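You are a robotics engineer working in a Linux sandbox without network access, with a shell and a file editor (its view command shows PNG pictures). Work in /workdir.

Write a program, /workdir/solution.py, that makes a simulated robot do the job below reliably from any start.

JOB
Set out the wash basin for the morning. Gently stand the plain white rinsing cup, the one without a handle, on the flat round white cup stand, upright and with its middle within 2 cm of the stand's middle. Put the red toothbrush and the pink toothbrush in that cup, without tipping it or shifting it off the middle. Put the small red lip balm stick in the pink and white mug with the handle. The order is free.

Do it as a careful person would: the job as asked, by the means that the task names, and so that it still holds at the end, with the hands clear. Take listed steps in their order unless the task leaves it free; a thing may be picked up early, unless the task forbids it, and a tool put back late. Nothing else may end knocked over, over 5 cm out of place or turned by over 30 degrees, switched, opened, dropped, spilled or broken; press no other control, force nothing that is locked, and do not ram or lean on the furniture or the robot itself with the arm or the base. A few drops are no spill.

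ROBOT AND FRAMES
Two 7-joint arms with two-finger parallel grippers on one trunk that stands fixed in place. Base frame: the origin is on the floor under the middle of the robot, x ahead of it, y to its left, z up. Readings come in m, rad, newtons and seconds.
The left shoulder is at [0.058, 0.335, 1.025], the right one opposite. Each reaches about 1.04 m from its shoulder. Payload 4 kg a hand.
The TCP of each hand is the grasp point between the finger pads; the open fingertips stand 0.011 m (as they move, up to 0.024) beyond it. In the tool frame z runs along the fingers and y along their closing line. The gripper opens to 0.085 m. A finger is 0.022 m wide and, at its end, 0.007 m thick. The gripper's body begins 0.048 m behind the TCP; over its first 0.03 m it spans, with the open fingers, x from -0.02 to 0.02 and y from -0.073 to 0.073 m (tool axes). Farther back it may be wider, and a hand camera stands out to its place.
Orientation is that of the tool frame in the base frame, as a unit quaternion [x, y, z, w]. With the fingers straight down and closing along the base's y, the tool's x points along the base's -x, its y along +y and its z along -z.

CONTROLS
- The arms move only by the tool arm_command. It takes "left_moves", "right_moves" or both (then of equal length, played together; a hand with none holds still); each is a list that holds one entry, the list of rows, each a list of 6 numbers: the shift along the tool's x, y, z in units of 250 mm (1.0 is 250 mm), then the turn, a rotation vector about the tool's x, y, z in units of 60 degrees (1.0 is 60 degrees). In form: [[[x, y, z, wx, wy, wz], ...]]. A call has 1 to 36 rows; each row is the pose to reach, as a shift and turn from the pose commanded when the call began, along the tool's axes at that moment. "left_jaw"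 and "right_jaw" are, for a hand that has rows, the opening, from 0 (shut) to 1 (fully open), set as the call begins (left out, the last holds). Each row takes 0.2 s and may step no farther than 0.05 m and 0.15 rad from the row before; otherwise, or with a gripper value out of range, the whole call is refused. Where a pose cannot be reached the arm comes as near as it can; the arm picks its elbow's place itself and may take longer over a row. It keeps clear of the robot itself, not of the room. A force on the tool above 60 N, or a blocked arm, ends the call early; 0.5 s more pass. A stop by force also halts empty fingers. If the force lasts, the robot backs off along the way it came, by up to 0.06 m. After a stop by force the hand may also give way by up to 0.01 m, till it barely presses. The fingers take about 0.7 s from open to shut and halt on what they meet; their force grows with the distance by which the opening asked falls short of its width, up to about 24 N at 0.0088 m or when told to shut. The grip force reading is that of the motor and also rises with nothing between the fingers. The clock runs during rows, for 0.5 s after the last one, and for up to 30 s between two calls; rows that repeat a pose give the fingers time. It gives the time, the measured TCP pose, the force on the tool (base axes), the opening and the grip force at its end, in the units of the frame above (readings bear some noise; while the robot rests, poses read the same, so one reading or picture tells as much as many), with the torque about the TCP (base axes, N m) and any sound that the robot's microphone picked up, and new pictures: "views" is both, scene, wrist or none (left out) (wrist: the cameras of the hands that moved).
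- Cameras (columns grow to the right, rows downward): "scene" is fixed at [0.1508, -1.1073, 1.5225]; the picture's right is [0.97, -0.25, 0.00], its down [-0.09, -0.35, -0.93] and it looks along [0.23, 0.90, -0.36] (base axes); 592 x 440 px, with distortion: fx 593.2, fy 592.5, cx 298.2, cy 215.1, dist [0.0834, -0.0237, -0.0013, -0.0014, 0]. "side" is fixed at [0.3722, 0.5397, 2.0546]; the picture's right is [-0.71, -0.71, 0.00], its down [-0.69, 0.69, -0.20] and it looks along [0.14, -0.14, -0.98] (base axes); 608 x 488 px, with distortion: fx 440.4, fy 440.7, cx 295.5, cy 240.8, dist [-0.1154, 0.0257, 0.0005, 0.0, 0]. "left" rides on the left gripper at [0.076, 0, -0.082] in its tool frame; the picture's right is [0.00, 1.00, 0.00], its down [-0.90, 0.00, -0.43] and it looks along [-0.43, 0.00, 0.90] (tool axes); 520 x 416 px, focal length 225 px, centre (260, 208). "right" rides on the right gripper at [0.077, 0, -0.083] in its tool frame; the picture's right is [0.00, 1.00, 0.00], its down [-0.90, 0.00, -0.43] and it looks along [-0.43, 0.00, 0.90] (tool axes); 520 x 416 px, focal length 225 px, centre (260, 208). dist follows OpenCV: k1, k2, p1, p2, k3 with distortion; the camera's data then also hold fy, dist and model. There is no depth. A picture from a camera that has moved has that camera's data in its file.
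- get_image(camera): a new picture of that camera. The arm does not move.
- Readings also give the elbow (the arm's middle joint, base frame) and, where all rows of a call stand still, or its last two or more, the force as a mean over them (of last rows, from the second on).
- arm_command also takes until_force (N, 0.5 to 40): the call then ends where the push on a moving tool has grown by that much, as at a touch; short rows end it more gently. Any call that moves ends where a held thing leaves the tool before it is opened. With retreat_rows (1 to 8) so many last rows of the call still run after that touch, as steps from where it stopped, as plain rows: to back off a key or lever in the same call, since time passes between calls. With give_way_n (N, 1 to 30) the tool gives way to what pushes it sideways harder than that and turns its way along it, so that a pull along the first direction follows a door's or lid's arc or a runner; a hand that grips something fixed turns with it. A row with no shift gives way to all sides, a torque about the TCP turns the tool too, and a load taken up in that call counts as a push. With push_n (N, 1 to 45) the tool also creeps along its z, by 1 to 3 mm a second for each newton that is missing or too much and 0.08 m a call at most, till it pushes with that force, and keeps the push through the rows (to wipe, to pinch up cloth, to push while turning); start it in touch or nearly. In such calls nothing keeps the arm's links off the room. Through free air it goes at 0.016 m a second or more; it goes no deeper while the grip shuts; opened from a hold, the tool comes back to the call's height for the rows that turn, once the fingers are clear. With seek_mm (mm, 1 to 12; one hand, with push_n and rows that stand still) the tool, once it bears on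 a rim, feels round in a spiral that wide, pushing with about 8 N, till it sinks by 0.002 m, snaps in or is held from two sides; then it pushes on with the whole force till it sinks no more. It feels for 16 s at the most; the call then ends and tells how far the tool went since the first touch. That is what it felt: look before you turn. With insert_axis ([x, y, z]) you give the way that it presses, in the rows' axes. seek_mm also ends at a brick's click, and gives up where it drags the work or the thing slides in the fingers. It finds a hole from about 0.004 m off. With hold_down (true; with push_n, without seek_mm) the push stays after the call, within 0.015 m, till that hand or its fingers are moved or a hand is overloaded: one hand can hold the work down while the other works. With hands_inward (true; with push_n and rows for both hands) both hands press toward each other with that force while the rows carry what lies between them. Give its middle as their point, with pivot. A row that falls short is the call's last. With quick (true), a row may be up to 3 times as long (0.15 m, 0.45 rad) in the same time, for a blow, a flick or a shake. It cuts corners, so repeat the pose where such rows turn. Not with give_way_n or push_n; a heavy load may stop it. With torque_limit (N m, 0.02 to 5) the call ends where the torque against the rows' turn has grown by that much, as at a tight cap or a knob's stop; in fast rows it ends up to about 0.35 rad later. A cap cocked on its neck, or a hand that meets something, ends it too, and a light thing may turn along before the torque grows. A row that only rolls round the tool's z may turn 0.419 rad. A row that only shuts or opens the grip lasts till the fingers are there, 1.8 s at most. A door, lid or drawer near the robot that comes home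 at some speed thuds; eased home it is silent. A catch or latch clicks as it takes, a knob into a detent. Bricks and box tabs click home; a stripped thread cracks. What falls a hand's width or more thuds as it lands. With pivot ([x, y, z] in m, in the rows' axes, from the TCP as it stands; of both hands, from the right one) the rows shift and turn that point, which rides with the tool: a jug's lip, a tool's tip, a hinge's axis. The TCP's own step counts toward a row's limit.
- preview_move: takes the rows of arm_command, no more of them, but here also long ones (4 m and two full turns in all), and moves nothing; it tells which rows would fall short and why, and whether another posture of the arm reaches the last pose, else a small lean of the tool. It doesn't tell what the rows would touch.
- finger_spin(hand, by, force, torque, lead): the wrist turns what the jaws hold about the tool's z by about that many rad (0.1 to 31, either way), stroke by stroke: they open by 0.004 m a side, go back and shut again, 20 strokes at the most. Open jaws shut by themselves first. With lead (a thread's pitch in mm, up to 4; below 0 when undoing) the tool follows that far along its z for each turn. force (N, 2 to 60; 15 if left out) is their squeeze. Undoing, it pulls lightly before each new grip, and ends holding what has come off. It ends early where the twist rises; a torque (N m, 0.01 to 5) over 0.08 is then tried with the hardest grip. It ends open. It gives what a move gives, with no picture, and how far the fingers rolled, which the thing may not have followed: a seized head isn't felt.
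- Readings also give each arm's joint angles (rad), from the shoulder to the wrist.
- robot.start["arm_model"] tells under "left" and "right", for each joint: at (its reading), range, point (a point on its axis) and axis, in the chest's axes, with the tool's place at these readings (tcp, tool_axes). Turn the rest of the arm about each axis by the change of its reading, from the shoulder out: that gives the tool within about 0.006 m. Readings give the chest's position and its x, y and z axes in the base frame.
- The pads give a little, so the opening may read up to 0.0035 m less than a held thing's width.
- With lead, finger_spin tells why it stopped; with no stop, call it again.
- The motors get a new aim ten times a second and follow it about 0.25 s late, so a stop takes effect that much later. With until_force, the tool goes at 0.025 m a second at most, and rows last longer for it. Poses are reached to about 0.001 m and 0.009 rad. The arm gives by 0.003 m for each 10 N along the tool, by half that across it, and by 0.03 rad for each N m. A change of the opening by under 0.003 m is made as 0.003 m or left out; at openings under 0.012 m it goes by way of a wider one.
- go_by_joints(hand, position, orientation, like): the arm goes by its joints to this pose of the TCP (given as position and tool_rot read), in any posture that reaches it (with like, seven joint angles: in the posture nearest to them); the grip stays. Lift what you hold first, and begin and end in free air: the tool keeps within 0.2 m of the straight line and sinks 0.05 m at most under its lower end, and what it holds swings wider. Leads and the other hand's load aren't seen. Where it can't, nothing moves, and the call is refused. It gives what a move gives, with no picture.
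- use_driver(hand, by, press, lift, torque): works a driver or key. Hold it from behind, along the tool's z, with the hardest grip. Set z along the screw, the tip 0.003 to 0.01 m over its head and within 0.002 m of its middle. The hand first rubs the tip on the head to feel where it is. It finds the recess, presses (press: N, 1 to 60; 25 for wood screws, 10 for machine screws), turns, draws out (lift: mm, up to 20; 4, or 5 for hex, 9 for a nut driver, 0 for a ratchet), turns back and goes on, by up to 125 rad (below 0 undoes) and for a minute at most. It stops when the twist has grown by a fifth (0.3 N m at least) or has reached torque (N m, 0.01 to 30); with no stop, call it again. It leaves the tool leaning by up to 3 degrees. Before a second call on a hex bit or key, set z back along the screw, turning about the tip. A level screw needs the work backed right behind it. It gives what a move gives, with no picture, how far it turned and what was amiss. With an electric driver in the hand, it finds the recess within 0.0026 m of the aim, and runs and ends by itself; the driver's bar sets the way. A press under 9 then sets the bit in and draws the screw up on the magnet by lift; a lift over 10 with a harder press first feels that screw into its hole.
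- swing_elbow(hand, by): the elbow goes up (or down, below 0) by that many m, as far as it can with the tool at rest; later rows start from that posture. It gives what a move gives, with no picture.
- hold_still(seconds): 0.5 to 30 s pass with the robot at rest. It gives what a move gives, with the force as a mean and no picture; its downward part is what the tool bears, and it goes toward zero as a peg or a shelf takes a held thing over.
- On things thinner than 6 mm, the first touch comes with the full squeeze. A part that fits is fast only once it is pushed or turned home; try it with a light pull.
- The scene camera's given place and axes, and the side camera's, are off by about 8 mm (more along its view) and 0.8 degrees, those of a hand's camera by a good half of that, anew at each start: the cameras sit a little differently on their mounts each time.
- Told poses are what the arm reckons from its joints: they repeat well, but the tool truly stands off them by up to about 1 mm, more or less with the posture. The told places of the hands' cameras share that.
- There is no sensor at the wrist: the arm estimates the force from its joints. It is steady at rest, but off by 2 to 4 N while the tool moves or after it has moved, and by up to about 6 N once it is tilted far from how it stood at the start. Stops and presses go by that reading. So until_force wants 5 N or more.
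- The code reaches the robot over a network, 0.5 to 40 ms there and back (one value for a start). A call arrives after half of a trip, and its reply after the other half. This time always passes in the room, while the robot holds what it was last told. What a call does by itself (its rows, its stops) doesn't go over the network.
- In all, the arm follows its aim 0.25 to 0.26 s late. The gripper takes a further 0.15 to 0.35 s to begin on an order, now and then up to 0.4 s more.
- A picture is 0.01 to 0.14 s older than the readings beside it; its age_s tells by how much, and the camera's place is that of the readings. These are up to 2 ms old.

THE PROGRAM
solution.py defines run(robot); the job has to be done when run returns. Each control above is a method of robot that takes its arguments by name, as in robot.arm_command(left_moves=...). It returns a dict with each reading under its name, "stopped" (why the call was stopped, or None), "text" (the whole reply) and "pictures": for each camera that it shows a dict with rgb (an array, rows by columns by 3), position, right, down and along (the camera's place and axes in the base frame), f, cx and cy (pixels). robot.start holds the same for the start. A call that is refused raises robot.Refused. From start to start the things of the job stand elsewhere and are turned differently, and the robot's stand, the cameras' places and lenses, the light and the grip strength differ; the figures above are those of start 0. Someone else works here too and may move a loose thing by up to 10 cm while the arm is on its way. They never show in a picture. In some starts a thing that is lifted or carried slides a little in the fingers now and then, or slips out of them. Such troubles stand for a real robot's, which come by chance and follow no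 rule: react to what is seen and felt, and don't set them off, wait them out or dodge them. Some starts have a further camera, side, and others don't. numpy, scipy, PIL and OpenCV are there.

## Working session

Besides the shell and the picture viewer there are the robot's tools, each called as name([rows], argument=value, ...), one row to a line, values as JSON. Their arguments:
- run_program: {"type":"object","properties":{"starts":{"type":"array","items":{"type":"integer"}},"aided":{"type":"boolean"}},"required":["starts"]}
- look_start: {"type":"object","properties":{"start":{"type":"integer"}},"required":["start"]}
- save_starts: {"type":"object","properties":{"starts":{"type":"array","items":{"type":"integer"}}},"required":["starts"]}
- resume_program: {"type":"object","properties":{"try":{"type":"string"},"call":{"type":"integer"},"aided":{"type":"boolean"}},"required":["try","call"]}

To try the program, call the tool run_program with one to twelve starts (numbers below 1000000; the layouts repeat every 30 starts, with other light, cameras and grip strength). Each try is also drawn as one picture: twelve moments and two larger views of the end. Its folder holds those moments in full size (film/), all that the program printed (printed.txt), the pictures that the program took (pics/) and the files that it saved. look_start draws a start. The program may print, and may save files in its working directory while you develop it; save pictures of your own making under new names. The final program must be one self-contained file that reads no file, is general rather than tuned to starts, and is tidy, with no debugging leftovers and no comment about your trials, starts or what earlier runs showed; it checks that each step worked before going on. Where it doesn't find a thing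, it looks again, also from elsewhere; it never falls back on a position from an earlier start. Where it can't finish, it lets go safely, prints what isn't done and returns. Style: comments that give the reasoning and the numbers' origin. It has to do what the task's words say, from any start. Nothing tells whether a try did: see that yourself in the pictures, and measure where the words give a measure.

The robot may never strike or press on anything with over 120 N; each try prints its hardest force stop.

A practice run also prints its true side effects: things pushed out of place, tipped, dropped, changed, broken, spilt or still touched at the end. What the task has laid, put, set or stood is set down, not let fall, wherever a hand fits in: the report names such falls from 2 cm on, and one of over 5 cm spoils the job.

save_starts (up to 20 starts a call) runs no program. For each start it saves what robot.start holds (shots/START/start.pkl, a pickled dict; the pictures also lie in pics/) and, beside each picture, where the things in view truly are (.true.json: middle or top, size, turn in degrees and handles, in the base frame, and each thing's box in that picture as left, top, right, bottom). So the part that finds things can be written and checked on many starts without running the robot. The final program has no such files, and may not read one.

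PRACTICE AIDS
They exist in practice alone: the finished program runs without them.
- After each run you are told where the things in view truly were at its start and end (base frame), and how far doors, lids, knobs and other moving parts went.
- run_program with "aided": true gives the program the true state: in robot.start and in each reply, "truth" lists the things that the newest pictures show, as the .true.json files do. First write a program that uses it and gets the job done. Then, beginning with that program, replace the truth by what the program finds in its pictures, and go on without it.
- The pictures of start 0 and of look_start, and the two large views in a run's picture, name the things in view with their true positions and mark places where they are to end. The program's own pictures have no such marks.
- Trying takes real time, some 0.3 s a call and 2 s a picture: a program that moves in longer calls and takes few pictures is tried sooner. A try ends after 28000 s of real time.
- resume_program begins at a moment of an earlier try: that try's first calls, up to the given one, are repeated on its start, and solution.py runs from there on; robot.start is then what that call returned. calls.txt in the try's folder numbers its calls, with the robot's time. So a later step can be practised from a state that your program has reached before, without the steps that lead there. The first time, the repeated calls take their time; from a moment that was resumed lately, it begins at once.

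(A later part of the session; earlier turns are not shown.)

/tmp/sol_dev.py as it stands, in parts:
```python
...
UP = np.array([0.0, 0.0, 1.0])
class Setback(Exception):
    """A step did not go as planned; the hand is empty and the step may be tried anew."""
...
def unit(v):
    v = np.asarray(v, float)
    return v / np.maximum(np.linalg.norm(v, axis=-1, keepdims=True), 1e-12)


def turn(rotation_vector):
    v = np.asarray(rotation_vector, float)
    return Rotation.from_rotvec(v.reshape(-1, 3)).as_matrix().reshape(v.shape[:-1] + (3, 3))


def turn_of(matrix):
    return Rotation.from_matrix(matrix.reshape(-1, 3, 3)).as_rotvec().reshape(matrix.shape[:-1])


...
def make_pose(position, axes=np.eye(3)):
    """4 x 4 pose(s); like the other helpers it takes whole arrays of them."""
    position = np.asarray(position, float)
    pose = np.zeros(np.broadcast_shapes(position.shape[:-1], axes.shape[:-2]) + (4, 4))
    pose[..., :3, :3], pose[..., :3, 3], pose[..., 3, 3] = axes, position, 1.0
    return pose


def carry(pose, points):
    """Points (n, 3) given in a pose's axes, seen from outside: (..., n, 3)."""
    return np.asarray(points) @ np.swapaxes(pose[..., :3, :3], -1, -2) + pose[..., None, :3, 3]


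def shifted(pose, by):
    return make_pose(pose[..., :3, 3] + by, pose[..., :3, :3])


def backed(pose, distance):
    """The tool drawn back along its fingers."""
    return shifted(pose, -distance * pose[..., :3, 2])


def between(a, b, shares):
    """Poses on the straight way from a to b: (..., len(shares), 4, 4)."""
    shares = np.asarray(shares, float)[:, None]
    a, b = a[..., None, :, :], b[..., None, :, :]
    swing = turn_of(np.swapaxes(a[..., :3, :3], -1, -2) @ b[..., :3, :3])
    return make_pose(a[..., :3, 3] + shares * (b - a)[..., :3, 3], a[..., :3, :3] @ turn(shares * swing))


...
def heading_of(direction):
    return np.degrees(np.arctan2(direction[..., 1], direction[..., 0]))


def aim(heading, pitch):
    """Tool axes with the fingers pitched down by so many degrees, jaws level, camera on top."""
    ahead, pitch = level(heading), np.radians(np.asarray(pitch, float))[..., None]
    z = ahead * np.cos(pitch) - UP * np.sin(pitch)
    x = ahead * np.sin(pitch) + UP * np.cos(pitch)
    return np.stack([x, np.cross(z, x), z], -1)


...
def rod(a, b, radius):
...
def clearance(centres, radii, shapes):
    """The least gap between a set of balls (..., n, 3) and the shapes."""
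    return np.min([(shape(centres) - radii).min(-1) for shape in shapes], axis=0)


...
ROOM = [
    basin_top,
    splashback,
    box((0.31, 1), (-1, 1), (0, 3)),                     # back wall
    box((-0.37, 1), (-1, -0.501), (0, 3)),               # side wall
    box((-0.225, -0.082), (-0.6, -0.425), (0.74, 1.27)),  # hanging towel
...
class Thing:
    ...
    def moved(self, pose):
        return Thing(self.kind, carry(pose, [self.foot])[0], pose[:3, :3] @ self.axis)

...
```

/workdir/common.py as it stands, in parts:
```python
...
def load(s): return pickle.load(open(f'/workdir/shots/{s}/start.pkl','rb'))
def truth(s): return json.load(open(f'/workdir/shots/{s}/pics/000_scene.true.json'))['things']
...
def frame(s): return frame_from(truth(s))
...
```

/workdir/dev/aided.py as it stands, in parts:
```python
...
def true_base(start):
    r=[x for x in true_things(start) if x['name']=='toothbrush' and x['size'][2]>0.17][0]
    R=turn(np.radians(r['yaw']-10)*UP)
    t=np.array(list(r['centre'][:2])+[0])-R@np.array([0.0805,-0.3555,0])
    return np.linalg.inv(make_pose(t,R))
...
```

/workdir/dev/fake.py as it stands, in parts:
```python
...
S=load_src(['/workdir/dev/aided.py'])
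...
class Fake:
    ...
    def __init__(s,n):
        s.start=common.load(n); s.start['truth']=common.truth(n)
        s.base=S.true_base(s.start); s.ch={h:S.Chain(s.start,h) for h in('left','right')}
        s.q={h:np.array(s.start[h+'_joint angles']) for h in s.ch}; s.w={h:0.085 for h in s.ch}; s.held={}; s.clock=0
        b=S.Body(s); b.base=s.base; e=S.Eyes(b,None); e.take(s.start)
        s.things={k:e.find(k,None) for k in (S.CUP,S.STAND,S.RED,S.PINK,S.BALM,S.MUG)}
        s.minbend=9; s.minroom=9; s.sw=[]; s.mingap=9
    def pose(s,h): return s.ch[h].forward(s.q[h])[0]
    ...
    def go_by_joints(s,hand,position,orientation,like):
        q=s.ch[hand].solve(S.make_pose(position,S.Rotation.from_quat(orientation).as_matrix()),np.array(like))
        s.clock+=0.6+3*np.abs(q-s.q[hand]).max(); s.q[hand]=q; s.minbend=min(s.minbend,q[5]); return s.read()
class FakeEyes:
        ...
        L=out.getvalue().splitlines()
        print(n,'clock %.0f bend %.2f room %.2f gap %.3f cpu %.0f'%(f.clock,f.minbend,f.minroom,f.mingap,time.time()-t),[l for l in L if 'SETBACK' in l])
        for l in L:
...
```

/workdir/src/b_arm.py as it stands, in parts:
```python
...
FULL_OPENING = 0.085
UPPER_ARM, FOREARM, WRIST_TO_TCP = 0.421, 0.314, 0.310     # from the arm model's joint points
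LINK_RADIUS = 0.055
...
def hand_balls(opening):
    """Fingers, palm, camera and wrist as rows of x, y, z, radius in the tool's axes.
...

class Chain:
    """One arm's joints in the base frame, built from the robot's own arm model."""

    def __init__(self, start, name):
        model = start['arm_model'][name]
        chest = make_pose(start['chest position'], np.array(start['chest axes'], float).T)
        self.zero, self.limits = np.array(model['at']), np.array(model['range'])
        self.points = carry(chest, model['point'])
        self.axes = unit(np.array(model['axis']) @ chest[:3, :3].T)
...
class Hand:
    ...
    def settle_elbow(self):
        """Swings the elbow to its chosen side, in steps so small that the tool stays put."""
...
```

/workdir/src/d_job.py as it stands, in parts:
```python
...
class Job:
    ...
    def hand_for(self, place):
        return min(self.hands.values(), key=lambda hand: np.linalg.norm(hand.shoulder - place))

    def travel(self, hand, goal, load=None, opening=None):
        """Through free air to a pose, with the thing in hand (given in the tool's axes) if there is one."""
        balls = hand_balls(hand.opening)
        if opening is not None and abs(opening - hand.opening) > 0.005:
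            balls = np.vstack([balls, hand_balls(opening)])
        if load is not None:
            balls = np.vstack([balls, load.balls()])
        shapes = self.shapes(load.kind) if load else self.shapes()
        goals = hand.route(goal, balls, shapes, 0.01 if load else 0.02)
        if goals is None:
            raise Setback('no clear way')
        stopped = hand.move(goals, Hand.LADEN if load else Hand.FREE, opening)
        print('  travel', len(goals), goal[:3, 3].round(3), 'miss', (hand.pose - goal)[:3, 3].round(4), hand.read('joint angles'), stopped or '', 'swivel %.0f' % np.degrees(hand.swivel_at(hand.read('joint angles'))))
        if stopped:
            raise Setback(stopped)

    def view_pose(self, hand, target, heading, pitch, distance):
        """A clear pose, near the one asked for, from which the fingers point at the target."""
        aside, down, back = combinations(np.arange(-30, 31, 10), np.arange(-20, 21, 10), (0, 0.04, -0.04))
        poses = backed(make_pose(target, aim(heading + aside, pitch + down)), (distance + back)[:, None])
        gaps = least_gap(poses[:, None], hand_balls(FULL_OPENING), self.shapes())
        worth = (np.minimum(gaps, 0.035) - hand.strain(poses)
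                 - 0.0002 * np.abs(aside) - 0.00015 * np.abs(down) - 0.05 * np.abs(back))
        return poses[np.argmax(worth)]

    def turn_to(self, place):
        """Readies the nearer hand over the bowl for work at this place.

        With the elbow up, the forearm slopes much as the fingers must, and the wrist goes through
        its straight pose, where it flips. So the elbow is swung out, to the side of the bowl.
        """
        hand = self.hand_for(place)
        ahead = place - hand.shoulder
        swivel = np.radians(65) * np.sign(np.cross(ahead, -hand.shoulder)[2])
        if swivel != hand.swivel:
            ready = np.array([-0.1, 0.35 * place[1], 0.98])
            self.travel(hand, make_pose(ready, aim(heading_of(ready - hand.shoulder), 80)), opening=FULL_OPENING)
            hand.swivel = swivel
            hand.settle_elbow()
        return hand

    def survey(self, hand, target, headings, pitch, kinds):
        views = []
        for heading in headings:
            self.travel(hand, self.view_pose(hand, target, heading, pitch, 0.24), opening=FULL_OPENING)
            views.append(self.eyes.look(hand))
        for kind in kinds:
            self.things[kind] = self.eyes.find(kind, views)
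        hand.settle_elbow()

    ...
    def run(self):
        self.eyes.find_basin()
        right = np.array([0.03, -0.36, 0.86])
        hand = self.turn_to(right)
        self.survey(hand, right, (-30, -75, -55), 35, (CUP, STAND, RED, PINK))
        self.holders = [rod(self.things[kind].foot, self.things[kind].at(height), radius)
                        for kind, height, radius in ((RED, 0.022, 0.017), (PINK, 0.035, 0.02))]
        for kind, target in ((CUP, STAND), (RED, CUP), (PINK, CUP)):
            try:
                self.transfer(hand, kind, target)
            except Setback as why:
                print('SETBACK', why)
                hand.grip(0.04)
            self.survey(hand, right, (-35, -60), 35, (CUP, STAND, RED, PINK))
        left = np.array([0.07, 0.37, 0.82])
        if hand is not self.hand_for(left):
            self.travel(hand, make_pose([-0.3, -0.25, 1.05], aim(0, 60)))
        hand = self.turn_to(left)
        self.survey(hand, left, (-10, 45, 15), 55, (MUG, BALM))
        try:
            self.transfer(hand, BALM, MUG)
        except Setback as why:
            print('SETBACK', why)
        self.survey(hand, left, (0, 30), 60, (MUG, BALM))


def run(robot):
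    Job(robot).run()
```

View /workdir/runs/007_start10/film.png

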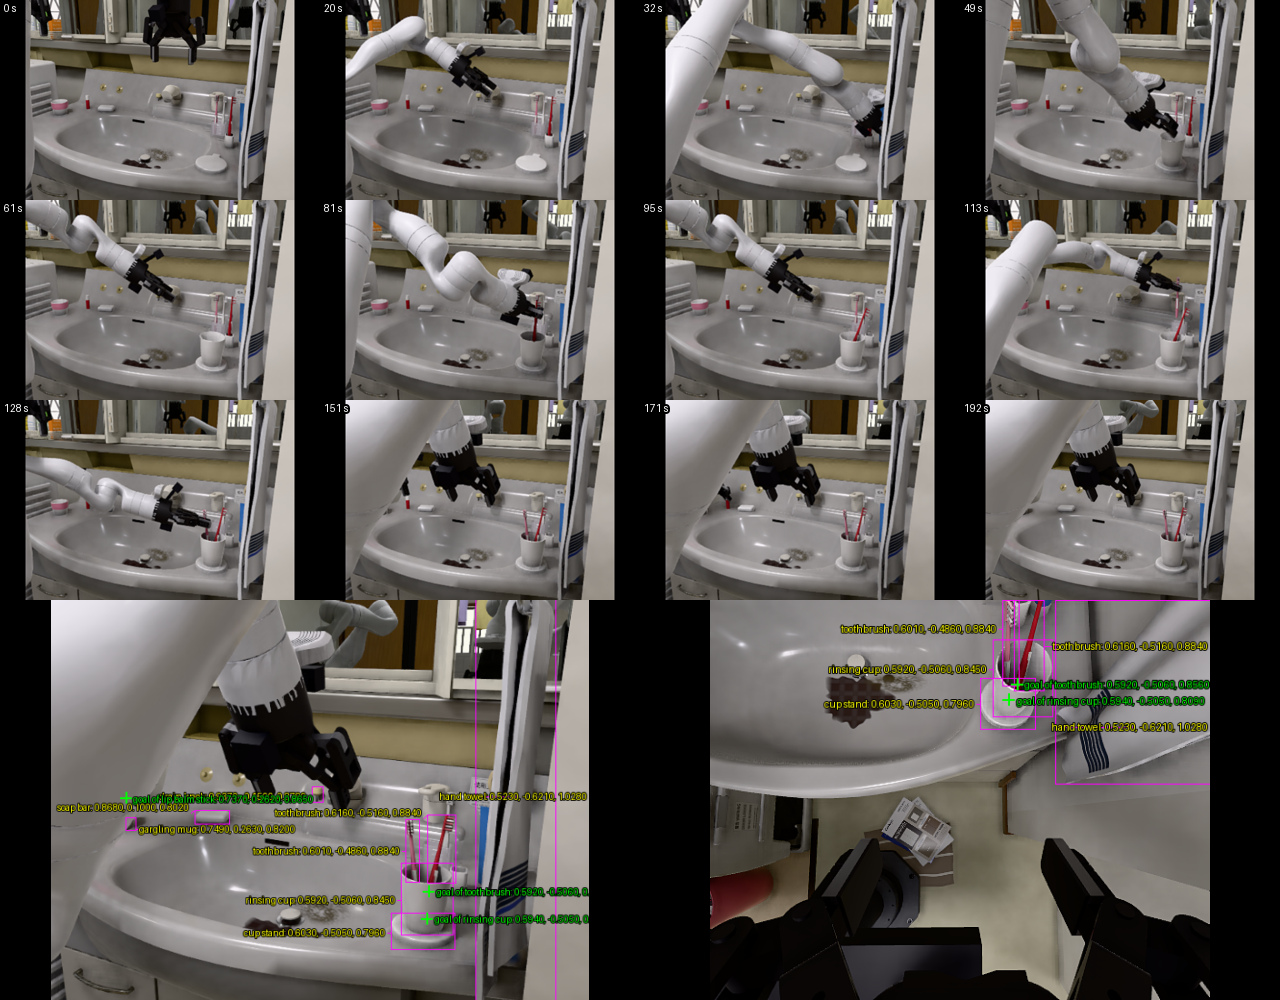

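```bash
cd /workdir && python3 - <<'E'
s=open('src/b_arm.py').read()
head=s[:s.index("class Chain:")]
new='''def euler_angles(axes):
    """The turns about z, y and z again that give these axes, the middle one positive."""
    return np.stack([np.arctan2(axes[..., 1, 2], axes[..., 0, 2]), np.arccos(np.clip(axes[..., 2, 2], -1, 1)),
                     np.arctan2(axes[..., 2, 1], -axes[..., 2, 0])], -1)


class Chain:
    """One arm's joints in the base frame, built from the robot's own arm model."""

    def __init__(self, start, name):
        model = start['arm_model'][name]
        chest = make_pose(start['chest position'], np.array(start['chest axes'], float).T)
        self.zero, self.stops = np.array(model['at']), np.array(model['range'])
        self.points = carry(chest, model['point'])
        self.axes = unit(np.array(model['axis']) @ chest[:3, :3].T)
        self.tool = chest @ make_pose(model['tcp'], Rotation.from_matrix(np.array(model['tool_axes']).T).as_matrix())

    def forward(self, angles):
        """The tool's pose, and a point and the axis of each joint."""
        spins = turn(self.axes * (angles - self.zero)[..., None])
        links = make_pose(self.points - (spins @ self.points[:, :, None])[..., 0], spins)
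        for joint in range(1, 7):
            links[..., joint, :, :] = links[..., joint - 1, :, :] @ links[..., joint, :, :]
        points = carry(links, self.points[:, None])[..., 0, :]
        return links[..., 6, :, :] @ self.tool, points, (links[..., :3, :3] @ self.axes[:, :, None])[..., 0]

    def room(self, angles):
        """How far the nearest joint is from its stop; below zero beyond it."""
        return np.minimum(angles - self.stops[:, 0], self.stops[:, 1] - angles).min(-1)

    def posture(self, poses, swivel):
        """Joint angles for tool poses, and the span from shoulder to wrist.

        The elbow is swung to the left of its highest place by the swivel. This is the ideal arm,
        with ball joints for shoulder and wrist; the real one differs by a centimetre.
        """
        reach = backed(poses, WRIST_TO_TCP)[..., :3, 3] - self.points[1]
        span, along = np.linalg.norm(reach, axis=-1, keepdims=True), unit(reach)
        ahead = np.minimum((UPPER_ARM ** 2 - FOREARM ** 2 + span ** 2) / (2 * span), UPPER_ARM - 1e-4)
        upward = unit(UP - along[..., 2:] * along)
        outward = np.cos(swivel) * upward + np.sin(swivel) * np.cross(upward, along)
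        elbow = ahead * along + np.sqrt(UPPER_ARM ** 2 - ahead ** 2) * outward
        upper, fore, hinge = unit(elbow), unit(reach - elbow), np.cross(outward, along)
        shoulder_axes, forearm_axes = (np.stack([np.cross(hinge, z), hinge, z], -1) for z in (upper, fore))
        wrist_axes = np.swapaxes(forearm_axes, -1, -2) @ (poses[..., :3, :3] * (-1, -1, 1))
        bend = np.arccos(np.clip(np.sum(upper * fore, axis=-1, keepdims=True), -1, 1))
        return np.concatenate([euler_angles(shoulder_axes) * (-1, 1, 1), bend, euler_angles(wrist_axes)], -1), span[..., 0]

    def solve(self, goal, angles):
        """The least change of the joints that reaches the goal, as the arm itself does; None if none."""
        for _ in range(60):
            pose, points, axes = self.forward(angles)
            miss = np.r_[goal[:3, 3] - pose[:3, 3], 0.3 * turn_of(goal[:3, :3] @ pose[:3, :3].T)]
            if np.linalg.norm(miss) < 5e-4:
                return angles
            jacobian = np.vstack([np.cross(axes, pose[:3, 3] - points).T, 0.3 * axes.T])
            step = jacobian.T @ np.linalg.solve(jacobian @ jacobian.T + 1e-4 * np.eye(6), miss)
            angles = np.clip(angles + step * min(1, 0.3 / np.abs(step).max()), *self.stops.T)
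        return None

    def follow(self, poses, angles):
        """The postures that the arm will take along a row of poses; None if it would fall short."""
        postures = []
        for pose in poses:
            angles = self.solve(pose, angles)
            if angles is None:
                return None
            postures.append(angles)
        return np.array(postures)


class Body:
    """The robot, its newest readings, and where it stands before the basin."""

    def __init__(self, robot):
        self.robot, self.readings = robot, robot.start
        self.base = np.eye(4)       # the base frame's pose in the basin frame

    def call(self, control, **arguments):
        self.readings = getattr(self.robot, control)(**arguments)
        return self.readings


class Hand:
    """One arm with its gripper, commanded in the basin frame."""

    FREE, LADEN, NEAR, TOUCHING = 0.035, 0.018, 0.008, 0.0015      # metres a row of 0.2 s

    def __init__(self, body, name):
        self.body, self.name = body, name
        self.chain = Chain(body.robot.start, name)
        self.swivel = 0.0       # where the elbow is to be kept, see Chain.posture

    def read(self, what):
        return np.array(self.body.readings[f'{self.name}_{what}'], float)

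    @property
    def pose(self):
        return self.body.base @ make_pose(self.read('position'), Rotation.from_quat(self.read('tool_rot')).as_matrix())

    @property
    def opening(self):
        return float(np.clip(self.read('grip_width'), 0, FULL_OPENING))

    @property
    def shoulder(self):
        return carry(self.body.base, self.chain.points[1:2])[0]

    def in_base(self, poses):
        return np.linalg.inv(self.body.base) @ poses

    def links(self, angles):
        """The tool's pose, and points along upper arm and forearm."""
        tool, points, _ = self.chain.forward(angles)
        shoulder, elbow, wrist = (points[..., joint, :] for joint in (1, 3, 5))
        line = np.concatenate([np.linspace(shoulder, elbow, 5, axis=-2)[..., 2:, :],
                               np.linspace(elbow, wrist, 5, axis=-2)[..., 1:, :]], axis=-2)
        return self.body.base @ tool, carry(self.body.base, line)

    def shapes(self):
        tool, line = self.links(self.read('joint angles'))
        corners = [self.shoulder, line[2], line[-1], tool[:3, 3]]
        return [rod(a, b, 0.08) for a, b in zip(corners, corners[1:])]

    def strain(self, poses):
        """A cost, in metres, for tool poses that the arm reaches badly or not at all."""
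        angles, span = self.chain.posture(self.in_base(poses), self.swivel)
        short = np.maximum(span - 0.72, 0) + 0.3 * np.maximum(0.2 - self.chain.room(angles), 0)     # 0.735 m stretched
        crowding = np.maximum(0.03 - clearance(self.links(angles)[1], LINK_RADIUS, ROOM), 0)
        return 2 * short + crowding + 0.01 * np.maximum(1 - angles[..., 5] / 0.4, 0)     # a straight wrist may flip

    def steps(self, goals, step):
        """Poses a row apart that lead through the goals; a row turns by 0.14 rad at most."""
        poses = [self.pose]
        for goal in goals:
            change = np.linalg.inv(poses[-1]) @ goal
            count = max(np.linalg.norm(change[:3, 3]) / step, np.linalg.norm(turn_of(change[:3, :3])) / min(6 * step, 0.14))
            poses.extend(between(poses[-1], goal, np.linspace(0, 1, int(count) + 2)[1:]))
        return np.array(poses[1:])

    def move(self, goals, step, opening=None, **options):
        """Goes straight through the goals. Tells why it stopped early, or None."""
        poses = self.steps(goals, step)
        for first in range(0, len(poses), 34):
            change = np.linalg.inv(self.pose) @ poses[first:first + 34]
            rows = np.c_[change[:, :3, 3] / 0.25, turn_of(change[:, :3, :3]) / np.radians(60)].tolist()
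            if first + 34 >= len(poses):
                rows += 2 * rows[-1:]       # the arm follows 0.25 s late; let it come to rest
            arguments = {f'{self.name}_moves': [rows], **options}
            if opening is not None:
                arguments[f'{self.name}_jaw'] = float(np.clip(opening / FULL_OPENING, 0, 1))
            stopped = self.body.call('arm_command', **arguments)['stopped']
            if stopped:
                return stopped
        return None

    def move_joints(self, postures):
        """Goes through postures so close together that the robot has no choice of the way."""
        for like in postures:
            tool = self.chain.forward(like)[0]
            try:
                reply = self.body.call('go_by_joints', hand=self.name, position=tool[:3, 3].tolist(), like=like.tolist(),
                                       orientation=Rotation.from_matrix(tool[:3, :3]).as_quat().tolist())
            except self.body.robot.Refused as refusal:
                return str(refusal)
            if reply['stopped'] or np.abs(self.read('joint angles') - like).max() > 0.4:
                return reply['stopped'] or 'the arm took another posture'
        return None

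    def grip(self, opening):
        """Sets the opening with the arm at rest; the fingers may take 1.5 s in all."""
        self.body.call('arm_command', **{f'{self.name}_moves': [[[0.0] * 6] * 6],
                                         f'{self.name}_jaw': float(np.clip(opening / FULL_OPENING, 0, 1))})

    def detours(self, goal, balls, shapes, margin):
        """Lists of poses that end at the goal: the straight way, then ways by two via poses, best first."""
        yield [goal]
        chance, count = np.random.default_rng(0), 150
        offsets = chance.normal(size=(count, 1, 3)) + 0.5 * chance.normal(size=(count, 2, 3))
        thirds = between(self.pose, goal, [1 / 3, 2 / 3])
        vias = shifted(thirds, offsets * np.linspace(0, 0.15, count)[:, None, None])
        corners = np.concatenate([np.tile(self.pose, (count, 1, 1, 1)), vias, np.tile(goal, (count, 1, 1, 1))], axis=1)
        ways = between(corners[:, :-1], corners[:, 1:], np.linspace(0, 1, 8)[1:]).reshape(count, -1, 4, 4)
        lacking = np.maximum(margin - clearance(carry(ways, balls[:, :3]), balls[:, 3], shapes), 0)
        lengths = np.linalg.norm(np.diff(corners[..., :3, 3], axis=1), axis=-1).sum(1)
        for best in np.argsort(lengths + 30 * (lacking.mean(1) + lacking.max(1)))[:30]:
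            yield list(corners[best, 1:])

    def travel(self, goal, balls, shapes, laden):
        """Goes round the shapes to the goal. Tells why it could not, or None.

        By rows the tool goes straight, but the posture drifts. So rows serve where the arm stays
        near its chosen posture, or carries something; else the arm goes by its joints.
        """
        now, margin = self.read('joint angles'), 0.01 if laden else 0.03
        end = self.chain.solve(self.in_base(goal), self.chain.posture(self.in_base(goal), self.swivel)[0])
        if end is None:
            return 'out of reach'

        def gap(postures):
            tools, line = self.links(postures)
            return min(clearance(carry(tools, balls[:, :3]), balls[:, 3], shapes).min(),
                       clearance(line, LINK_RADIUS, shapes).min())

        enough, plans = min(margin, gap(np.array([now, end]))) - 0.002, []
        for corners in self.detours(goal, balls, shapes, margin):
            postures = self.chain.follow(self.in_base(self.steps(corners, 0.015)), now)
            if postures is not None and self.chain.room(postures).min() > 0.1 and (laden or np.abs(postures[-1] - end).max() < 0.6):
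                plans.append((gap(postures), corners, None))
            else:
                vias = self.chain.posture(self.in_base(np.array(corners)), self.swivel)[0][:-1]
                stations = np.clip([now, *vias, end], *(self.chain.stops + (0.03, -0.03)).T)
                plans.append((gap(joint_steps(stations, 0.04)) - 0.003 * laden, None, joint_steps(stations, 0.7)))
            if plans[-1][0] > enough:
                break
        least, corners, postures = max(plans, key=lambda plan: plan[0])
        if least < min(0.002, enough):
            return 'no clear way'
        if corners is None:
            return self.move_joints(postures) or self.move([goal], self.LADEN)
        return self.move(corners, self.LADEN if laden else self.FREE)


def joint_steps(stations, step):
    """Postures on the straight lines between these, no joint turning by more than the step."""
    return np.vstack([np.linspace(a, b, int(np.abs(b - a).max() / step) + 2)[1:] for a, b in zip(stations, stations[1:])])
'''
open('src/b_arm.py','w').write(head+new)

s=open('src/d_job.py').read()
old=s[s.index("    def travel(self"):s.index("    def view_pose(")]
new='''    def travel(self, hand, goal, load=None, opening=None):
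        """Through free air to a pose, with the thing in hand (given in the tool's axes) if there is one."""
        balls, shapes = hand_balls(hand.opening), self.shapes(load.kind if load else None)
        if load:
            balls = np.vstack([balls, load.balls()])
        shapes += [shape for other in self.hands.values() if other is not hand for shape in other.shapes()]
        shapes.append(rod(*carry(self.body.base, [(0, 0, 0), (0, 0, 1.2)]), 0.15))      # the robot's trunk
        stopped = hand.travel(goal, balls, shapes, load is not None)
        print('  travel', goal[:3, 3].round(3), 'miss', (hand.pose - goal)[:3, 3].round(4), hand.read('joint angles'), stopped or '')
        if stopped:
            raise Setback(stopped)
        if opening is not None and abs(opening - hand.opening) > 0.004:
            hand.grip(opening)

'''
s=s.replace(old,new)
old=s[s.index("        hand = self.hand_for(place)\n        ahead"):s.index("    def survey(")]
new='''        hand = self.hand_for(place)
        hand.swivel = np.radians(55) * np.sign(np.cross(place - hand.shoulder, -hand.shoulder)[2])
        return hand

'''
s=s.replace(old,new).replace("        hand.settle_elbow()\n","")
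open('src/d_job.py','w').write(s)
s=open('dev/fake.py').read()
s=s.replace('''        s.clock+=0.6+3*np.abs(q-s.q[hand]).max(); s.q[hand]=q; s.minbend=min(s.minbend,q[5]); return s.read()''','''        s.clock+=0.6+3*np.abs(q-s.q[hand]).max(); s.q[hand]=q; s.nj+=1
        if hand in s.held: s.things[s.held[hand].kind]=s.held[hand].moved(s.base@s.pose(hand)); s.njl+=1
        return s.read()''').replace("s.minbend=9;","s.nj=s.njl=0; s.minbend=9;").replace("cpu %.0f'%(f.clock,f.minbend,f.minroom,f.mingap,time.time()-t)","cpu %.0f joints %d laden %d'%(f.clock,f.minbend,f.minroom,f.mingap,time.time()-t,f.nj,f.njl)")
open('dev/fake.py','w').write(s)
E
python3 dev/fake.py 2 2 | cut -c1-170; (python3 dev/fake.py 0 $(seq 0 14) > /tmp/f1.txt &  python3 dev/fake.py 0 $(seq 15 31) > /tmp/f2.txt; wait); cat /tmp/f1.txt /tmp/f2.txt
```

```text
2 clock 117 bend 0.50 room 0.55 gap 0.007 cpu 7 joints 10 laden 0 ['SETBACK top no clear way']
  travel [-0.14  -0.262  0.998] miss [-0.  0. -0.] [-0.071  1.014 -1.214  1.504  1.955  1.371 -1.754] 
  travel [-0.014 -0.196  1.03 ] miss [-0.  0.  0.] [-0.653  1.174 -1.616  1.262  1.31   0.95  -0.15 ] 
  travel [-0.083 -0.199  0.998] miss [-0.  0.  0.] [-0.582  0.984 -1.34   1.766  2.02   0.817 -1.406] 
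  grasp rinsing cup: worth 0.0063 gap 0.0069 heading -55 pitch 35 opening 0.085
  travel [-0.017 -0.374  0.905] miss [-0.  0.  0.] [-0.19   1.301 -1.174  1.091  1.988  0.694 -1.11 ] 
  gripped 0.071 20.0 [0. 0. 0.] None
  lift None 0.071
  place rinsing cup: worth 0.0140 gap 0.0432 heading -60 lean -59
  travel [-0.071 -0.326  0.879] miss [-0.0001  0.0001  0.0003] [-0.311  1.277 -1.176  1.424  2.21   0.703 -1.352] 
  down None
  touch the force on the tool changed by as much as was asked [-0.     -0.      0.0004] [0. 0. 0.]
  now Thing(kind=Kind(name='rinsing cup', length=0.085, foot_radius=0.028, top_radius=0.0365, floor=0.005), foot=array([-0.07065935, -0.32674393,  0.80336539]), axis=arra
  travel [-0.131 -0.247  0.998] miss [ 0.  0. -0.] [-0.178  1.001 -1.258  1.6    1.987  1.291 -1.719] 
  travel [-0.068 -0.19   0.998] miss [-0.0001 -0.      0.0001] [-0.671  1.029 -1.388  1.749  1.972  0.725 -1.225] 
  grasp red toothbrush: worth 0.0140 gap 0.0186 heading -50 pitch 28 opening 0.04
  travel [ 0.024 -0.288  0.98 ] miss [-0.  0.  0.] [-0.418  1.203 -1.277  1.374  2.214  0.778 -1.344] 
  gripped 0.01 20.0 [0. 0. 0.] None
  lift None 0.01
  place red toothbrush: worth 0.0140 gap 0.0382 heading -60 lean -60
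  travel [-0.07  -0.329  1.044] miss [ 0.      0.0002 -0.0002] [-0.358  1.095 -1.336  1.396  2.031  0.743 -1.19 ] 
  down None
  touch the force on the tool changed by as much as was asked [-0.     -0.      0.0004] [0. 0. 0.]
  now Thing(kind=Kind(name='red toothbrush', length=0.175, foot_radius=0.006, top_radius=0.006, floor=0.0), foot=array([-0.06516281, -0.33626532,  0.80974702]), axis=arra
  travel [-0.131 -0.247  0.998] miss [-0.  0. -0.] [-0.159  0.952 -1.18   1.601  1.946  1.227 -1.746] 
  travel [-0.068 -0.19   0.998] miss [-0.0001 -0.      0.0001] [-0.655  0.961 -1.298  1.749  1.96   0.639 -1.278] 
  grasp pink toothbrush: worth 0.0060 gap 0.0090 heading -70 pitch 38 opening 0.024
  travel [ 0.114 -0.211  0.975] miss [-0.      0.      0.0001] [-0.622  1.303 -1.462  0.998  1.208  0.721  0.102] 
  gripped 0.01 20.0 [0. 0. 0.] None
  lift None 0.01
  place pink toothbrush: worth 0.0065 gap 0.0106 heading -60 lean 120
  travel [-0.08  -0.31   1.025] miss [-0.  0. -0.] [-0.294  0.945 -1.114  1.325  1.555  0.664 -0.955] 
  down None
  touch the force on the tool changed by as much as was asked [-0.     -0.      0.0004] [0. 0. 0.]
  now Thing(kind=Kind(name='pink toothbrush', length=0.155, foot_radius=0.006, top_radius=0.006, floor=0.0), foot=array([-0.07615801, -0.31721021,  0.80974657]), axis=arr
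  travel [-0.131 -0.247  0.998] miss [0. 0. 0.] [-0.128  0.894 -1.08   1.602  1.896  1.148 -1.775] 
  travel [-0.068 -0.19   0.998] miss [-0.0001 -0.      0.0001] [-0.625  0.879 -1.179  1.75   1.955  0.533 -1.352] 
  travel [-0.066  0.394  1.017] miss [-0.0028 -0.5837 -0.0188] [-0.625  0.879 -1.179  1.75   1.955  0.533 -1.352] no clear way
SETBACK top no clear way
0 clock 99 bend 0.44 room 0.43 gap 0.005 cpu 7 joints 3 laden 0 ['SETBACK top no clear way']
1 clock 105 bend 0.43 room 0.43 gap 0.005 cpu 7 joints 5 laden 0 ['SETBACK top no clear way']
2 clock 117 bend 0.50 room 0.55 gap 0.007 cpu 8 joints 10 laden 0 ['SETBACK top no clear way']
3 clock 100 bend 0.32 room 0.29 gap 0.005 cpu 9 joints 4 laden 0 ['SETBACK top no clear way']
4 clock 101 bend 0.40 room 0.43 gap 0.005 cpu 7 joints 3 laden 0 ['SETBACK top no clear way']
5 clock 121 bend 0.41 room 0.29 gap 0.005 cpu 7 joints 11 laden 0 ['SETBACK top no clear way']
6 clock 99 bend 0.33 room 0.52 gap 0.005 cpu 5 joints 3 laden 0 ['SETBACK top no clear way']
7 clock 101 bend 0.40 room 0.43 gap 0.005 cpu 6 joints 3 laden 0 ['SETBACK top no clear way']
8 clock 101 bend 0.42 room 0.43 gap 0.005 cpu 6 joints 3 laden 0 ['SETBACK top no clear way']
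9 clock 100 bend 0.40 room 0.43 gap 0.005 cpu 6 joints 3 laden 0 ['SETBACK top no clear way']
10 clock 171 bend -1.38 room 0.43 gap 0.007 cpu 16 joints 44 laden 0 ['SETBACK no clear way', 'SETBACK top no clear way']
11 clock 141 bend -0.29 room 0.28 gap 0.011 cpu 9 joints 43 laden 0 ['SETBACK no clear way', 'SETBACK no clear way', 'SETBACK top no clear way']
12 clock 100 bend 0.45 room 0.43 gap 0.006 cpu 7 joints 3 laden 0 ['SETBACK top no clear way']
13 clock 210 bend -0.32 room 0.24 gap 0.003 cpu 10 joints 36 laden 0 []
14 clock 99 bend 0.29 room 0.36 gap 0.005 cpu 6 joints 3 laden 0 ['SETBACK top no clear way']
15 clock 101 bend 0.56 room 0.44 gap 0.006 cpu 7 joints 4 laden 0 ['SETBACK top no clear way']
16 clock 100 bend 0.41 room 0.23 gap 0.005 cpu 9 joints 3 laden 0 ['SETBACK top no clear way']
17 clock 100 bend 0.39 room 0.22 gap 0.005 cpu 8 joints 3 laden 0 ['SETBACK top no clear way']
18 clock 100 bend 0.44 room 0.55 gap 0.008 cpu 7 joints 3 laden 0 ['SETBACK top no clear way']
19 clock 99 bend 0.29 room 0.36 gap 0.005 cpu 6 joints 3 laden 0 ['SETBACK top no clear way']
20 clock 139 bend 0.02 room 0.45 gap 0.004 cpu 7 joints 26 laden 0 ['SETBACK no room to take the rinsing cup', 'SETBACK no room to take the pink toothbrush']
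21 clock 165 bend 0.10 room 0.25 gap 0.007 cpu 7 joints 17 laden 0 []
22 clock 100 bend 0.25 room 0.56 gap 0.007 cpu 5 joints 3 laden 0 ['SETBACK top no clear way']
23 clock 99 bend 0.34 room 0.29 gap 0.005 cpu 7 joints 4 laden 0 ['SETBACK top no clear way']
24 clock 104 bend 0.24 room 0.23 gap 0.006 cpu 6 joints 5 laden 0 ['SETBACK top no clear way']
25 clock 103 bend 0.42 room 0.22 gap 0.006 cpu 6 joints 4 laden 0 ['SETBACK top no clear way']
26 clock 100 bend 0.30 room 0.42 gap 0.005 cpu 6 joints 3 laden 0 ['SETBACK top no clear way']
27 clock 104 bend 0.39 room 0.22 gap 0.005 cpu 6 joints 5 laden 0 ['SETBACK top no clear way']
28 clock 164 bend 0.31 room 0.20 gap 0.008 cpu 6 joints 17 laden 0 []
29 clock 101 bend 0.35 room 0.52 gap 0.005 cpu 7 joints 3 laden 0 ['SETBACK top no clear way']
30 clock 99 bend 0.44 room 0.43 gap 0.005 cpu 7 joints 3 laden 0 ['SETBACK top no clear way']
31 clock 102 bend 0.43 room 0.43 gap 0.005 cpu 8 joints 4 laden 0 ['SETBACK top no clear way']
```

```bash
cd /workdir && cat > dev/why.py <<'E'
import sys; sys.path.insert(0,'/workdir/dev')
from fake import *
orig=S.Hand.travel
def travel(s,goal,balls,shapes,laden):
    now=s.read('joint angles'); r=orig(s,goal,balls,shapes,laden)
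    if r:
        end=s.chain.solve(s.in_base(goal),s.chain.posture(s.in_base(goal),s.swivel)[0])
        print('FAIL',s.name,r,goal[:3,3].round(3),now.round(2),None if end is None else end.round(2),file=sys.stderr)
        if end is not None:
          for nm,P in (('now',now[None]),('end',end[None]),('line',S.joint_steps([now,end],0.04))):
            tools,line=s.links(P)
            a=[(sh(S.carry(tools,balls[:,:3]))-balls[:,3]).min() for sh in shapes]; b=[(sh(line)-0.055).min() for sh in shapes]
            print('   ',nm,'hand',np.argmin(a),round(min(a),3),'links',np.argmin(b),round(min(b),3),'of',len(shapes),file=sys.stderr)
    return r
S.Hand.travel=travel
for n in map(int,sys.argv[1:]):
    f=Fake(n); E=S.Eyes; S.Eyes=FakeEyes; print('==',n)
    try:
        with contextlib.redirect_stdout(io.StringIO()) as o: S.run(f)
    except S.Setback: pass
    print('\n'.join(l for l in o.getvalue().splitlines() if 'grasp' in l or 'place' in l))
    S.Eyes=E
E
python3 dev/why.py 0 10 11 20 2>&1
```

```text
FAIL left no clear way [-0.066  0.394  1.017] [-0.77  1.04 -1.54  1.98  2.06  0.88 -1.36] [ 0.08  0.65  2.1   2.25 -1.19  1.42  1.82]
    now hand 25 0.147 links 6 0.171 of 30
    end hand 6 0.049 links 7 0.147 of 30
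    line hand 0 -0.057 links 0 0.083 of 30
FAIL right no clear way [ 0.012 -0.316  0.995] [ 1.07  0.94  1.57  1.64 -0.49  0.86 -0.68] [-0.82  0.82 -1.22  1.85  1.89  1.06 -1.76]
    now hand 28 0.087 links 29 0.016 of 30
    end hand 4 0.066 links 3 0.064 of 30
    line hand 0 -0.039 links 29 0.023 of 30
FAIL right no clear way [-0.3  -0.25  1.05] [ 1.07  0.94  1.57  1.64 -0.49  0.86 -0.68] [-1.34  1.13 -2.5   2.2   1.11  1.72 -1.13]
    now hand 28 0.087 links 29 0.016 of 30
    end hand 4 0.134 links 3 0.099 of 30
    line hand 0 -0.022 links 3 -0.009 of 30
FAIL right no clear way [ 0.012 -0.316  0.995] [ 1.07  0.91  1.52  1.63 -0.42  0.85 -0.73] [-0.81  0.82 -1.22  1.85  1.89  1.06 -1.76]
    now hand 28 0.028 links 28 -0.007 of 30
    end hand 4 0.066 links 3 0.066 of 30
    line hand 0 -0.036 links 28 -0.007 of 30
FAIL right no clear way [ 0.118 -0.223  0.988] [ 1.07  0.91  1.52  1.63 -0.42  0.85 -0.73] [ 0.43  1.09  0.9   0.67 -0.08  1.31 -1.23]
    now hand 28 0.028 links 28 -0.007 of 30
    end hand 12 0.056 links 28 0.025 of 30
    line hand 28 0.029 links 28 -0.035 of 30
FAIL right no clear way [-0.3  -0.25  1.05] [ 1.07  0.91  1.52  1.63 -0.42  0.85 -0.73] [-1.35  1.12 -2.49  2.19  1.11  1.7  -1.12]
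    now hand 28 0.028 links 28 -0.007 of 30
    end hand 4 0.133 links 3 0.103 of 30
    line hand 0 -0.023 links 28 -0.009 of 30
== 0
  grasp rinsing cup: worth 0.0140 gap 0.0378 heading -55 pitch 45 opening 0.085
  place rinsing cup: worth 0.0140 gap 0.0242 heading -65 lean 119
  grasp red toothbrush: worth 0.0140 gap 0.0186 heading -50 pitch 28 opening 0.04
  place red toothbrush: worth 0.0134 gap 0.0246 heading -60 lean -20
  grasp pink toothbrush: worth 0.0059 gap 0.0061 heading -55 pitch 28 opening 0.04
  place pink toothbrush: worth 0.0073 gap 0.0102 heading -70 lean -180
== 10
  grasp rinsing cup: worth 0.0063 gap 0.0073 heading -55 pitch 55 opening 0.085
  place rinsing cup: worth 0.0140 gap 0.0261 heading -20 lean 28
  grasp red toothbrush: worth 0.0132 gap 0.0149 heading -30 pitch 38 opening 0.04
  grasp pink toothbrush: worth 0.0049 gap 0.0088 heading -70 pitch 48 opening 0.024
  place pink toothbrush: worth 0.0140 gap 0.0179 heading -20 lean -20
== 11
  grasp rinsing cup: worth 0.0066 gap 0.0074 heading -60 pitch 45 opening 0.085
  place rinsing cup: worth 0.0135 gap 0.0139 heading -45 lean -21
  grasp red toothbrush: worth 0.0132 gap 0.0149 heading -30 pitch 38 opening 0.04
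  grasp pink toothbrush: worth 0.0053 gap 0.0092 heading -70 pitch 48 opening 0.024
== 20
  grasp rinsing cup: worth -0.0100 gap 0.0066 heading -55 pitch 55 opening 0.085
  grasp red toothbrush: worth 0.0048 gap 0.0059 heading -10 pitch 48 opening 0.04
  place red toothbrush: worth 0.0135 gap 0.0158 heading -40 lean -20
  grasp pink toothbrush: worth -0.0042 gap -0.0015 heading 10 pitch 38 opening 0.024
  grasp lip balm: worth 0.0035 gap 0.0054 heading 65 pitch 35 opening 0.05
  place lip balm: worth 0.0025 gap 0.0025 heading 0 lean 0
```

```bash
cd /workdir && cat > /tmp/t.py <<'E'
import sys; sys.path.insert(0,'/workdir/dev')
from fake import *
for n in (0,11):
  st=common.load(n)
  for h in ('left','right'):
    c=S.Chain(st,h); p,pts,ax=c.forward(np.zeros(7)); print(n,h,ax.round(2).tolist(),p[:3,:3].round(2).tolist(),pts.round(3).tolist())
for n in range(32):
    st=common.load(n); st['truth']=common.truth(n); b=S.true_base(st)
    print(n,b[:2,3].round(3),round(float(S.heading_of(b[:3,0]))),S.carry(b,[st['left_position'],st['right_position']]).round(2).tolist())
E
python3 /tmp/t.py
```

```text
0 left [[0.0, 0.0, -1.0], [-0.0, 1.0, 0.0], [-0.0, 0.0, 1.0], [-0.0, 1.0, -0.0], [0.0, 0.0, 1.0], [-0.0, 1.0, -0.0], [0.0, 0.0, 1.0]] [[-1.0, 0.0, 0.0], [-0.0, -1.0, 0.0], [0.0, 0.0, 1.0]] [[0.06, 0.33, 0.896], [0.06, 0.335, 1.025], [0.06, 0.342, 1.235], [0.06, 0.335, 1.446], [0.06, 0.329, 1.654], [0.06, 0.329, 1.76], [0.06, 0.329, 1.927]]
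0 right [[0.0, 0.0, 1.0], [0.0, 1.0, -0.0], [-0.0, 0.0, -1.0], [-0.0, 1.0, 0.0], [-0.0, 0.0, -1.0], [0.0, 1.0, 0.0], [-0.0, 0.0, -1.0]] [[-1.0, -0.0, 0.0], [0.0, -1.0, -0.0], [0.0, -0.0, 1.0]] [[0.06, -0.33, 0.896], [0.06, -0.335, 1.025], [0.06, -0.342, 1.235], [0.06, -0.335, 1.446], [0.06, -0.329, 1.654], [0.06, -0.329, 1.76], [0.06, -0.329, 1.927]]
11 left [[0.0, 0.0, -1.0], [-0.0, 1.0, 0.0], [0.0, 0.0, 1.0], [-0.0, 1.0, -0.0], [-0.0, 0.0, 1.0], [-0.0, 1.0, -0.0], [-0.0, 0.0, 1.0]] [[-1.0, 0.0, -0.0], [-0.0, -1.0, 0.0], [-0.0, 0.0, 1.0]] [[0.06, 0.33, 0.896], [0.06, 0.336, 1.025], [0.06, 0.342, 1.235], [0.06, 0.336, 1.445], [0.06, 0.329, 1.654], [0.06, 0.329, 1.76], [0.06, 0.329, 1.927]]
11 right [[0.0, 0.0, 1.0], [-0.0, 1.0, 0.0], [-0.0, 0.0, -1.0], [-0.0, 1.0, 0.0], [-0.0, 0.0, -1.0], [-0.0, 1.0, -0.0], [0.0, -0.0, -1.0]] [[-1.0, 0.0, -0.0], [-0.0, -1.0, 0.0], [-0.0, 0.0, 1.0]] [[0.06, -0.33, 0.896], [0.06, -0.335, 1.025], [0.06, -0.342, 1.235], [0.06, -0.335, 1.445], [0.06, -0.329, 1.654], [0.06, -0.329, 1.76], [0.06, -0.328, 1.927]]
0 [-0.72  0.12] -45 [[-0.18, 0.16, 1.17], [-0.74, -0.46, 1.11]]
1 [-0.72  0.12] -45 [[-0.11, 0.15, 1.1], [-0.69, -0.58, 1.07]]
2 [-0.77  0.17] -45 [[-0.23, 0.14, 1.15], [-0.51, -0.1, 1.11]]
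3 [-0.72  0.12] -45 [[-0.09, 0.16, 1.11], [-0.7, -0.58, 1.07]]
4 [-0.72  0.12] -45 [[-0.09, 0.18, 1.13], [-0.69, -0.58, 1.1]]
5 [-0.72  0.12] -45 [[-0.18, 0.09, 1.17], [-0.45, -0.14, 1.11]]
6 [-0.77   0.069] -45 [[-0.2, 0.18, 1.16], [-0.48, -0.17, 1.07]]
7 [-0.72  0.12] -45 [[-0.08, 0.19, 1.15], [-0.7, -0.58, 1.09]]
8 [-0.72  0.12] -45 [[-0.09, 0.13, 1.14], [-0.69, -0.58, 1.09]]
9 [-0.72  0.12] -45 [[-0.18, 0.1, 1.19], [-0.45, -0.14, 1.09]]
10 [-0.67   0.171] 0 [[-0.21, 0.2, 1.18], [-0.22, -0.27, 1.13]]
11 [-0.67  0.17] 0 [[-0.21, 0.14, 1.15], [-0.31, -0.24, 1.17]]
12 [-0.72  0.12] -45 [[-0.1, 0.18, 1.12], [-0.45, -0.15, 1.14]]
13 [-0.72  0.12] 0 [[-0.18, 0.17, 1.09], [-0.29, -0.33, 1.15]]
14 [-0.77   0.069] -45 [[-0.23, 0.16, 1.19], [-0.79, -0.51, 1.18]]
15 [-0.72  0.12] -45 [[-0.0, 0.22, 1.07], [-0.45, -0.14, 1.12]]
16 [-0.72  0.12] -45 [[-0.18, 0.14, 1.15], [-0.75, -0.47, 1.12]]
17 [-0.72  0.12] -45 [[-0.1, 0.19, 1.16], [-0.75, -0.47, 1.1]]
18 [-0.77  0.17] -45 [[-0.15, 0.24, 1.15], [-0.76, -0.54, 1.07]]
19 [-0.77   0.069] -45 [[-0.23, 0.14, 1.2], [-0.49, -0.18, 1.07]]
20 [-0.77  0.07] 0 [[-0.4, 0.15, 1.17], [-0.53, -0.55, 1.1]]
21 [-0.77  0.12] -45 [[-0.18, 0.11, 1.13], [-0.74, -0.57, 1.1]]
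22 [-0.77  0.12] -45 [[-0.14, 0.15, 1.11], [-0.5, -0.14, 1.07]]
23 [-0.72  0.12] -45 [[-0.1, 0.18, 1.15], [-0.45, -0.14, 1.07]]
24 [-0.721  0.17 ] -45 [[-0.18, 0.17, 1.18], [-0.77, -0.43, 1.14]]
25 [-0.72  0.12] -45 [[-0.11, 0.13, 1.15], [-0.46, -0.15, 1.07]]
26 [-0.72  0.12] -45 [[-0.18, 0.12, 1.18], [-0.45, -0.14, 1.07]]
27 [-0.72  0.12] -45 [[-0.18, 0.14, 1.17], [-0.69, -0.58, 1.07]]
28 [-0.77  0.17] -45 [[-0.23, 0.18, 1.19], [-0.49, -0.09, 1.07]]
29 [-0.77   0.069] -45 [[-0.14, 0.11, 1.14], [-0.49, -0.18, 1.1]]
30 [-0.72  0.12] -45 [[-0.11, 0.23, 1.13], [-0.74, -0.46, 1.15]]
31 [-0.72  0.12] -45 [[-0.04, 0.19, 1.1], [-0.75, -0.47, 1.11]]
```

```bash
cd /workdir && python3 - <<'E'
s=open('src/b_arm.py').read()
s=s.replace('''.T).as_matrix())

    def forward(''','''.T).as_matrix())
        self.senses = np.sign(self.forward(np.zeros(7))[2].sum(1))      # the two arms are mirror images

    def forward(''')
s=s.replace("np.concatenate([euler_angles(shoulder_axes) * (-1, 1, 1), bend, euler_angles(wrist_axes)], -1), span[..., 0]","self.senses * np.concatenate([euler_angles(shoulder_axes), bend, euler_angles(wrist_axes)], -1), span[..., 0]")
s=s.replace('''        for corners in self.detours(goal, balls, shapes, margin):
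''','''        for number, corners in enumerate(self.detours(goal, balls, shapes, margin)):
''').replace('''                vias = self.chain.posture(self.in_base(np.array(corners)), self.swivel)[0][:-1]
''','''                # Every other detour has the elbow up, where it is clear of everything.
                vias = self.chain.posture(self.in_base(np.array(corners)), self.swivel * (number % 2))[0][:-1]
''')
open('src/b_arm.py','w').write(s)
s=open('src/d_job.py').read()
s=s.replace('''        hand = self.hand_for(place)
        hand.swivel''','''        hand = self.hand_for(place)
        for other in self.hands.values():
            if other is not hand:
                self.park(other)
        hand.swivel''')
s=s.replace('''    def turn_to(''','''    def park(self, hand):
        """Puts the hand before its own shoulder, out of the other arm's way."""
        goal = self.body.base @ make_pose(hand.chain.points[1] + (0.28, 0, 0.13), aim(0, 85))
        if np.linalg.norm((goal - hand.pose)[:3, 3]) > 0.2 or (hand.pose - goal)[1, 3] * hand.shoulder[1] < -0.05:
            hand.swivel = 0.0
            self.travel(hand, goal)

    def turn_to(''').replace(" or (hand.pose - goal)[1, 3] * hand.shoulder[1] < -0.05","")
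s=s.replace('''        if hand is not self.hand_for(left):
            self.travel(hand, make_pose([-0.3, -0.25, 1.05], aim(0, 60)))
''','')
open('src/d_job.py','w').write(s)
E
cat > dev/all.sh <<'E'
cd /workdir; (python3 dev/fake.py ${1:-0} $(seq 0 14) > /tmp/f1.txt &  python3 dev/fake.py ${1:-0} $(seq 15 31) > /tmp/f2.txt; wait); cat /tmp/f1.txt /tmp/f2.txt
E
bash dev/all.sh
```

```text
0 clock 187 bend 0.28 room 0.18 gap 0.005 cpu 10 joints 26 laden 0 []
1 clock 208 bend 0.43 room 0.02 gap 0.005 cpu 9 joints 34 laden 0 []
2 clock 221 bend 0.50 room 0.01 gap 0.007 cpu 9 joints 40 laden 6 []
3 clock 200 bend 0.32 room 0.01 gap 0.005 cpu 10 joints 31 laden 0 []
4 clock 205 bend 0.40 room 0.02 gap 0.005 cpu 9 joints 32 laden 0 []
5 clock 227 bend 0.34 room 0.01 gap 0.005 cpu 11 joints 41 laden 0 []
6 clock 187 bend 0.33 room 0.02 gap 0.005 cpu 8 joints 25 laden 0 []
7 clock 0 bend 9.00 room 9.00 gap 9.000 cpu 0 joints 0 laden 0 ['SETBACK top out of reach']
8 clock 205 bend 0.42 room 0.02 gap 0.005 cpu 12 joints 32 laden 0 []
9 clock 204 bend 0.40 room 0.02 gap 0.005 cpu 12 joints 32 laden 0 []
10 clock 283 bend -0.17 room 0.01 gap 0.006 cpu 12 joints 67 laden 0 ['SETBACK top no clear way']
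11 clock 250 bend -1.04 room 0.02 gap 0.006 cpu 10 joints 56 laden 0 ['SETBACK top no clear way']
12 clock 202 bend 0.43 room 0.02 gap 0.006 cpu 9 joints 31 laden 0 []
13 clock 301 bend -0.55 room 0.01 gap 0.006 cpu 15 joints 74 laden 0 []
14 clock 171 bend 0.29 room 0.34 gap 0.005 cpu 7 joints 19 laden 0 []
15 clock 201 bend 0.43 room 0.01 gap 0.006 cpu 11 joints 31 laden 0 []
16 clock 188 bend 0.41 room 0.20 gap 0.005 cpu 11 joints 26 laden 0 []
17 clock 185 bend 0.39 room 0.19 gap 0.005 cpu 10 joints 25 laden 0 []
18 clock 0 bend 9.00 room 9.00 gap 9.000 cpu 0 joints 0 laden 0 ['SETBACK top out of reach']
19 clock 189 bend 0.29 room 0.02 gap 0.005 cpu 10 joints 25 laden 0 []
20 clock 264 bend -0.77 room 0.01 gap 0.005 cpu 15 joints 60 laden 0 []
21 clock 184 bend 0.10 room 0.01 gap 0.007 cpu 6 joints 24 laden 0 []
22 clock 189 bend 0.25 room 0.02 gap 0.007 cpu 7 joints 26 laden 0 []
23 clock 198 bend 0.34 room 0.01 gap 0.005 cpu 11 joints 31 laden 0 []
24 clock 191 bend 0.24 room 0.22 gap 0.006 cpu 9 joints 27 laden 0 []
25 clock 221 bend 0.42 room 0.02 gap 0.006 cpu 10 joints 38 laden 0 []
26 clock 207 bend 0.27 room 0.01 gap 0.005 cpu 8 joints 33 laden 0 []
27 clock 0 bend 9.00 room 9.00 gap 9.000 cpu 0 joints 0 laden 0 ['SETBACK top out of reach']
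28 clock 188 bend 0.31 room 0.01 gap 0.008 cpu 6 joints 25 laden 0 []
29 clock 190 bend 0.35 room 0.02 gap 0.005 cpu 9 joints 25 laden 0 []
30 clock 185 bend 0.33 room 0.18 gap 0.005 cpu 9 joints 25 laden 0 []
31 clock 190 bend 0.43 room 0.23 gap 0.005 cpu 8 joints 27 laden 0 []
```

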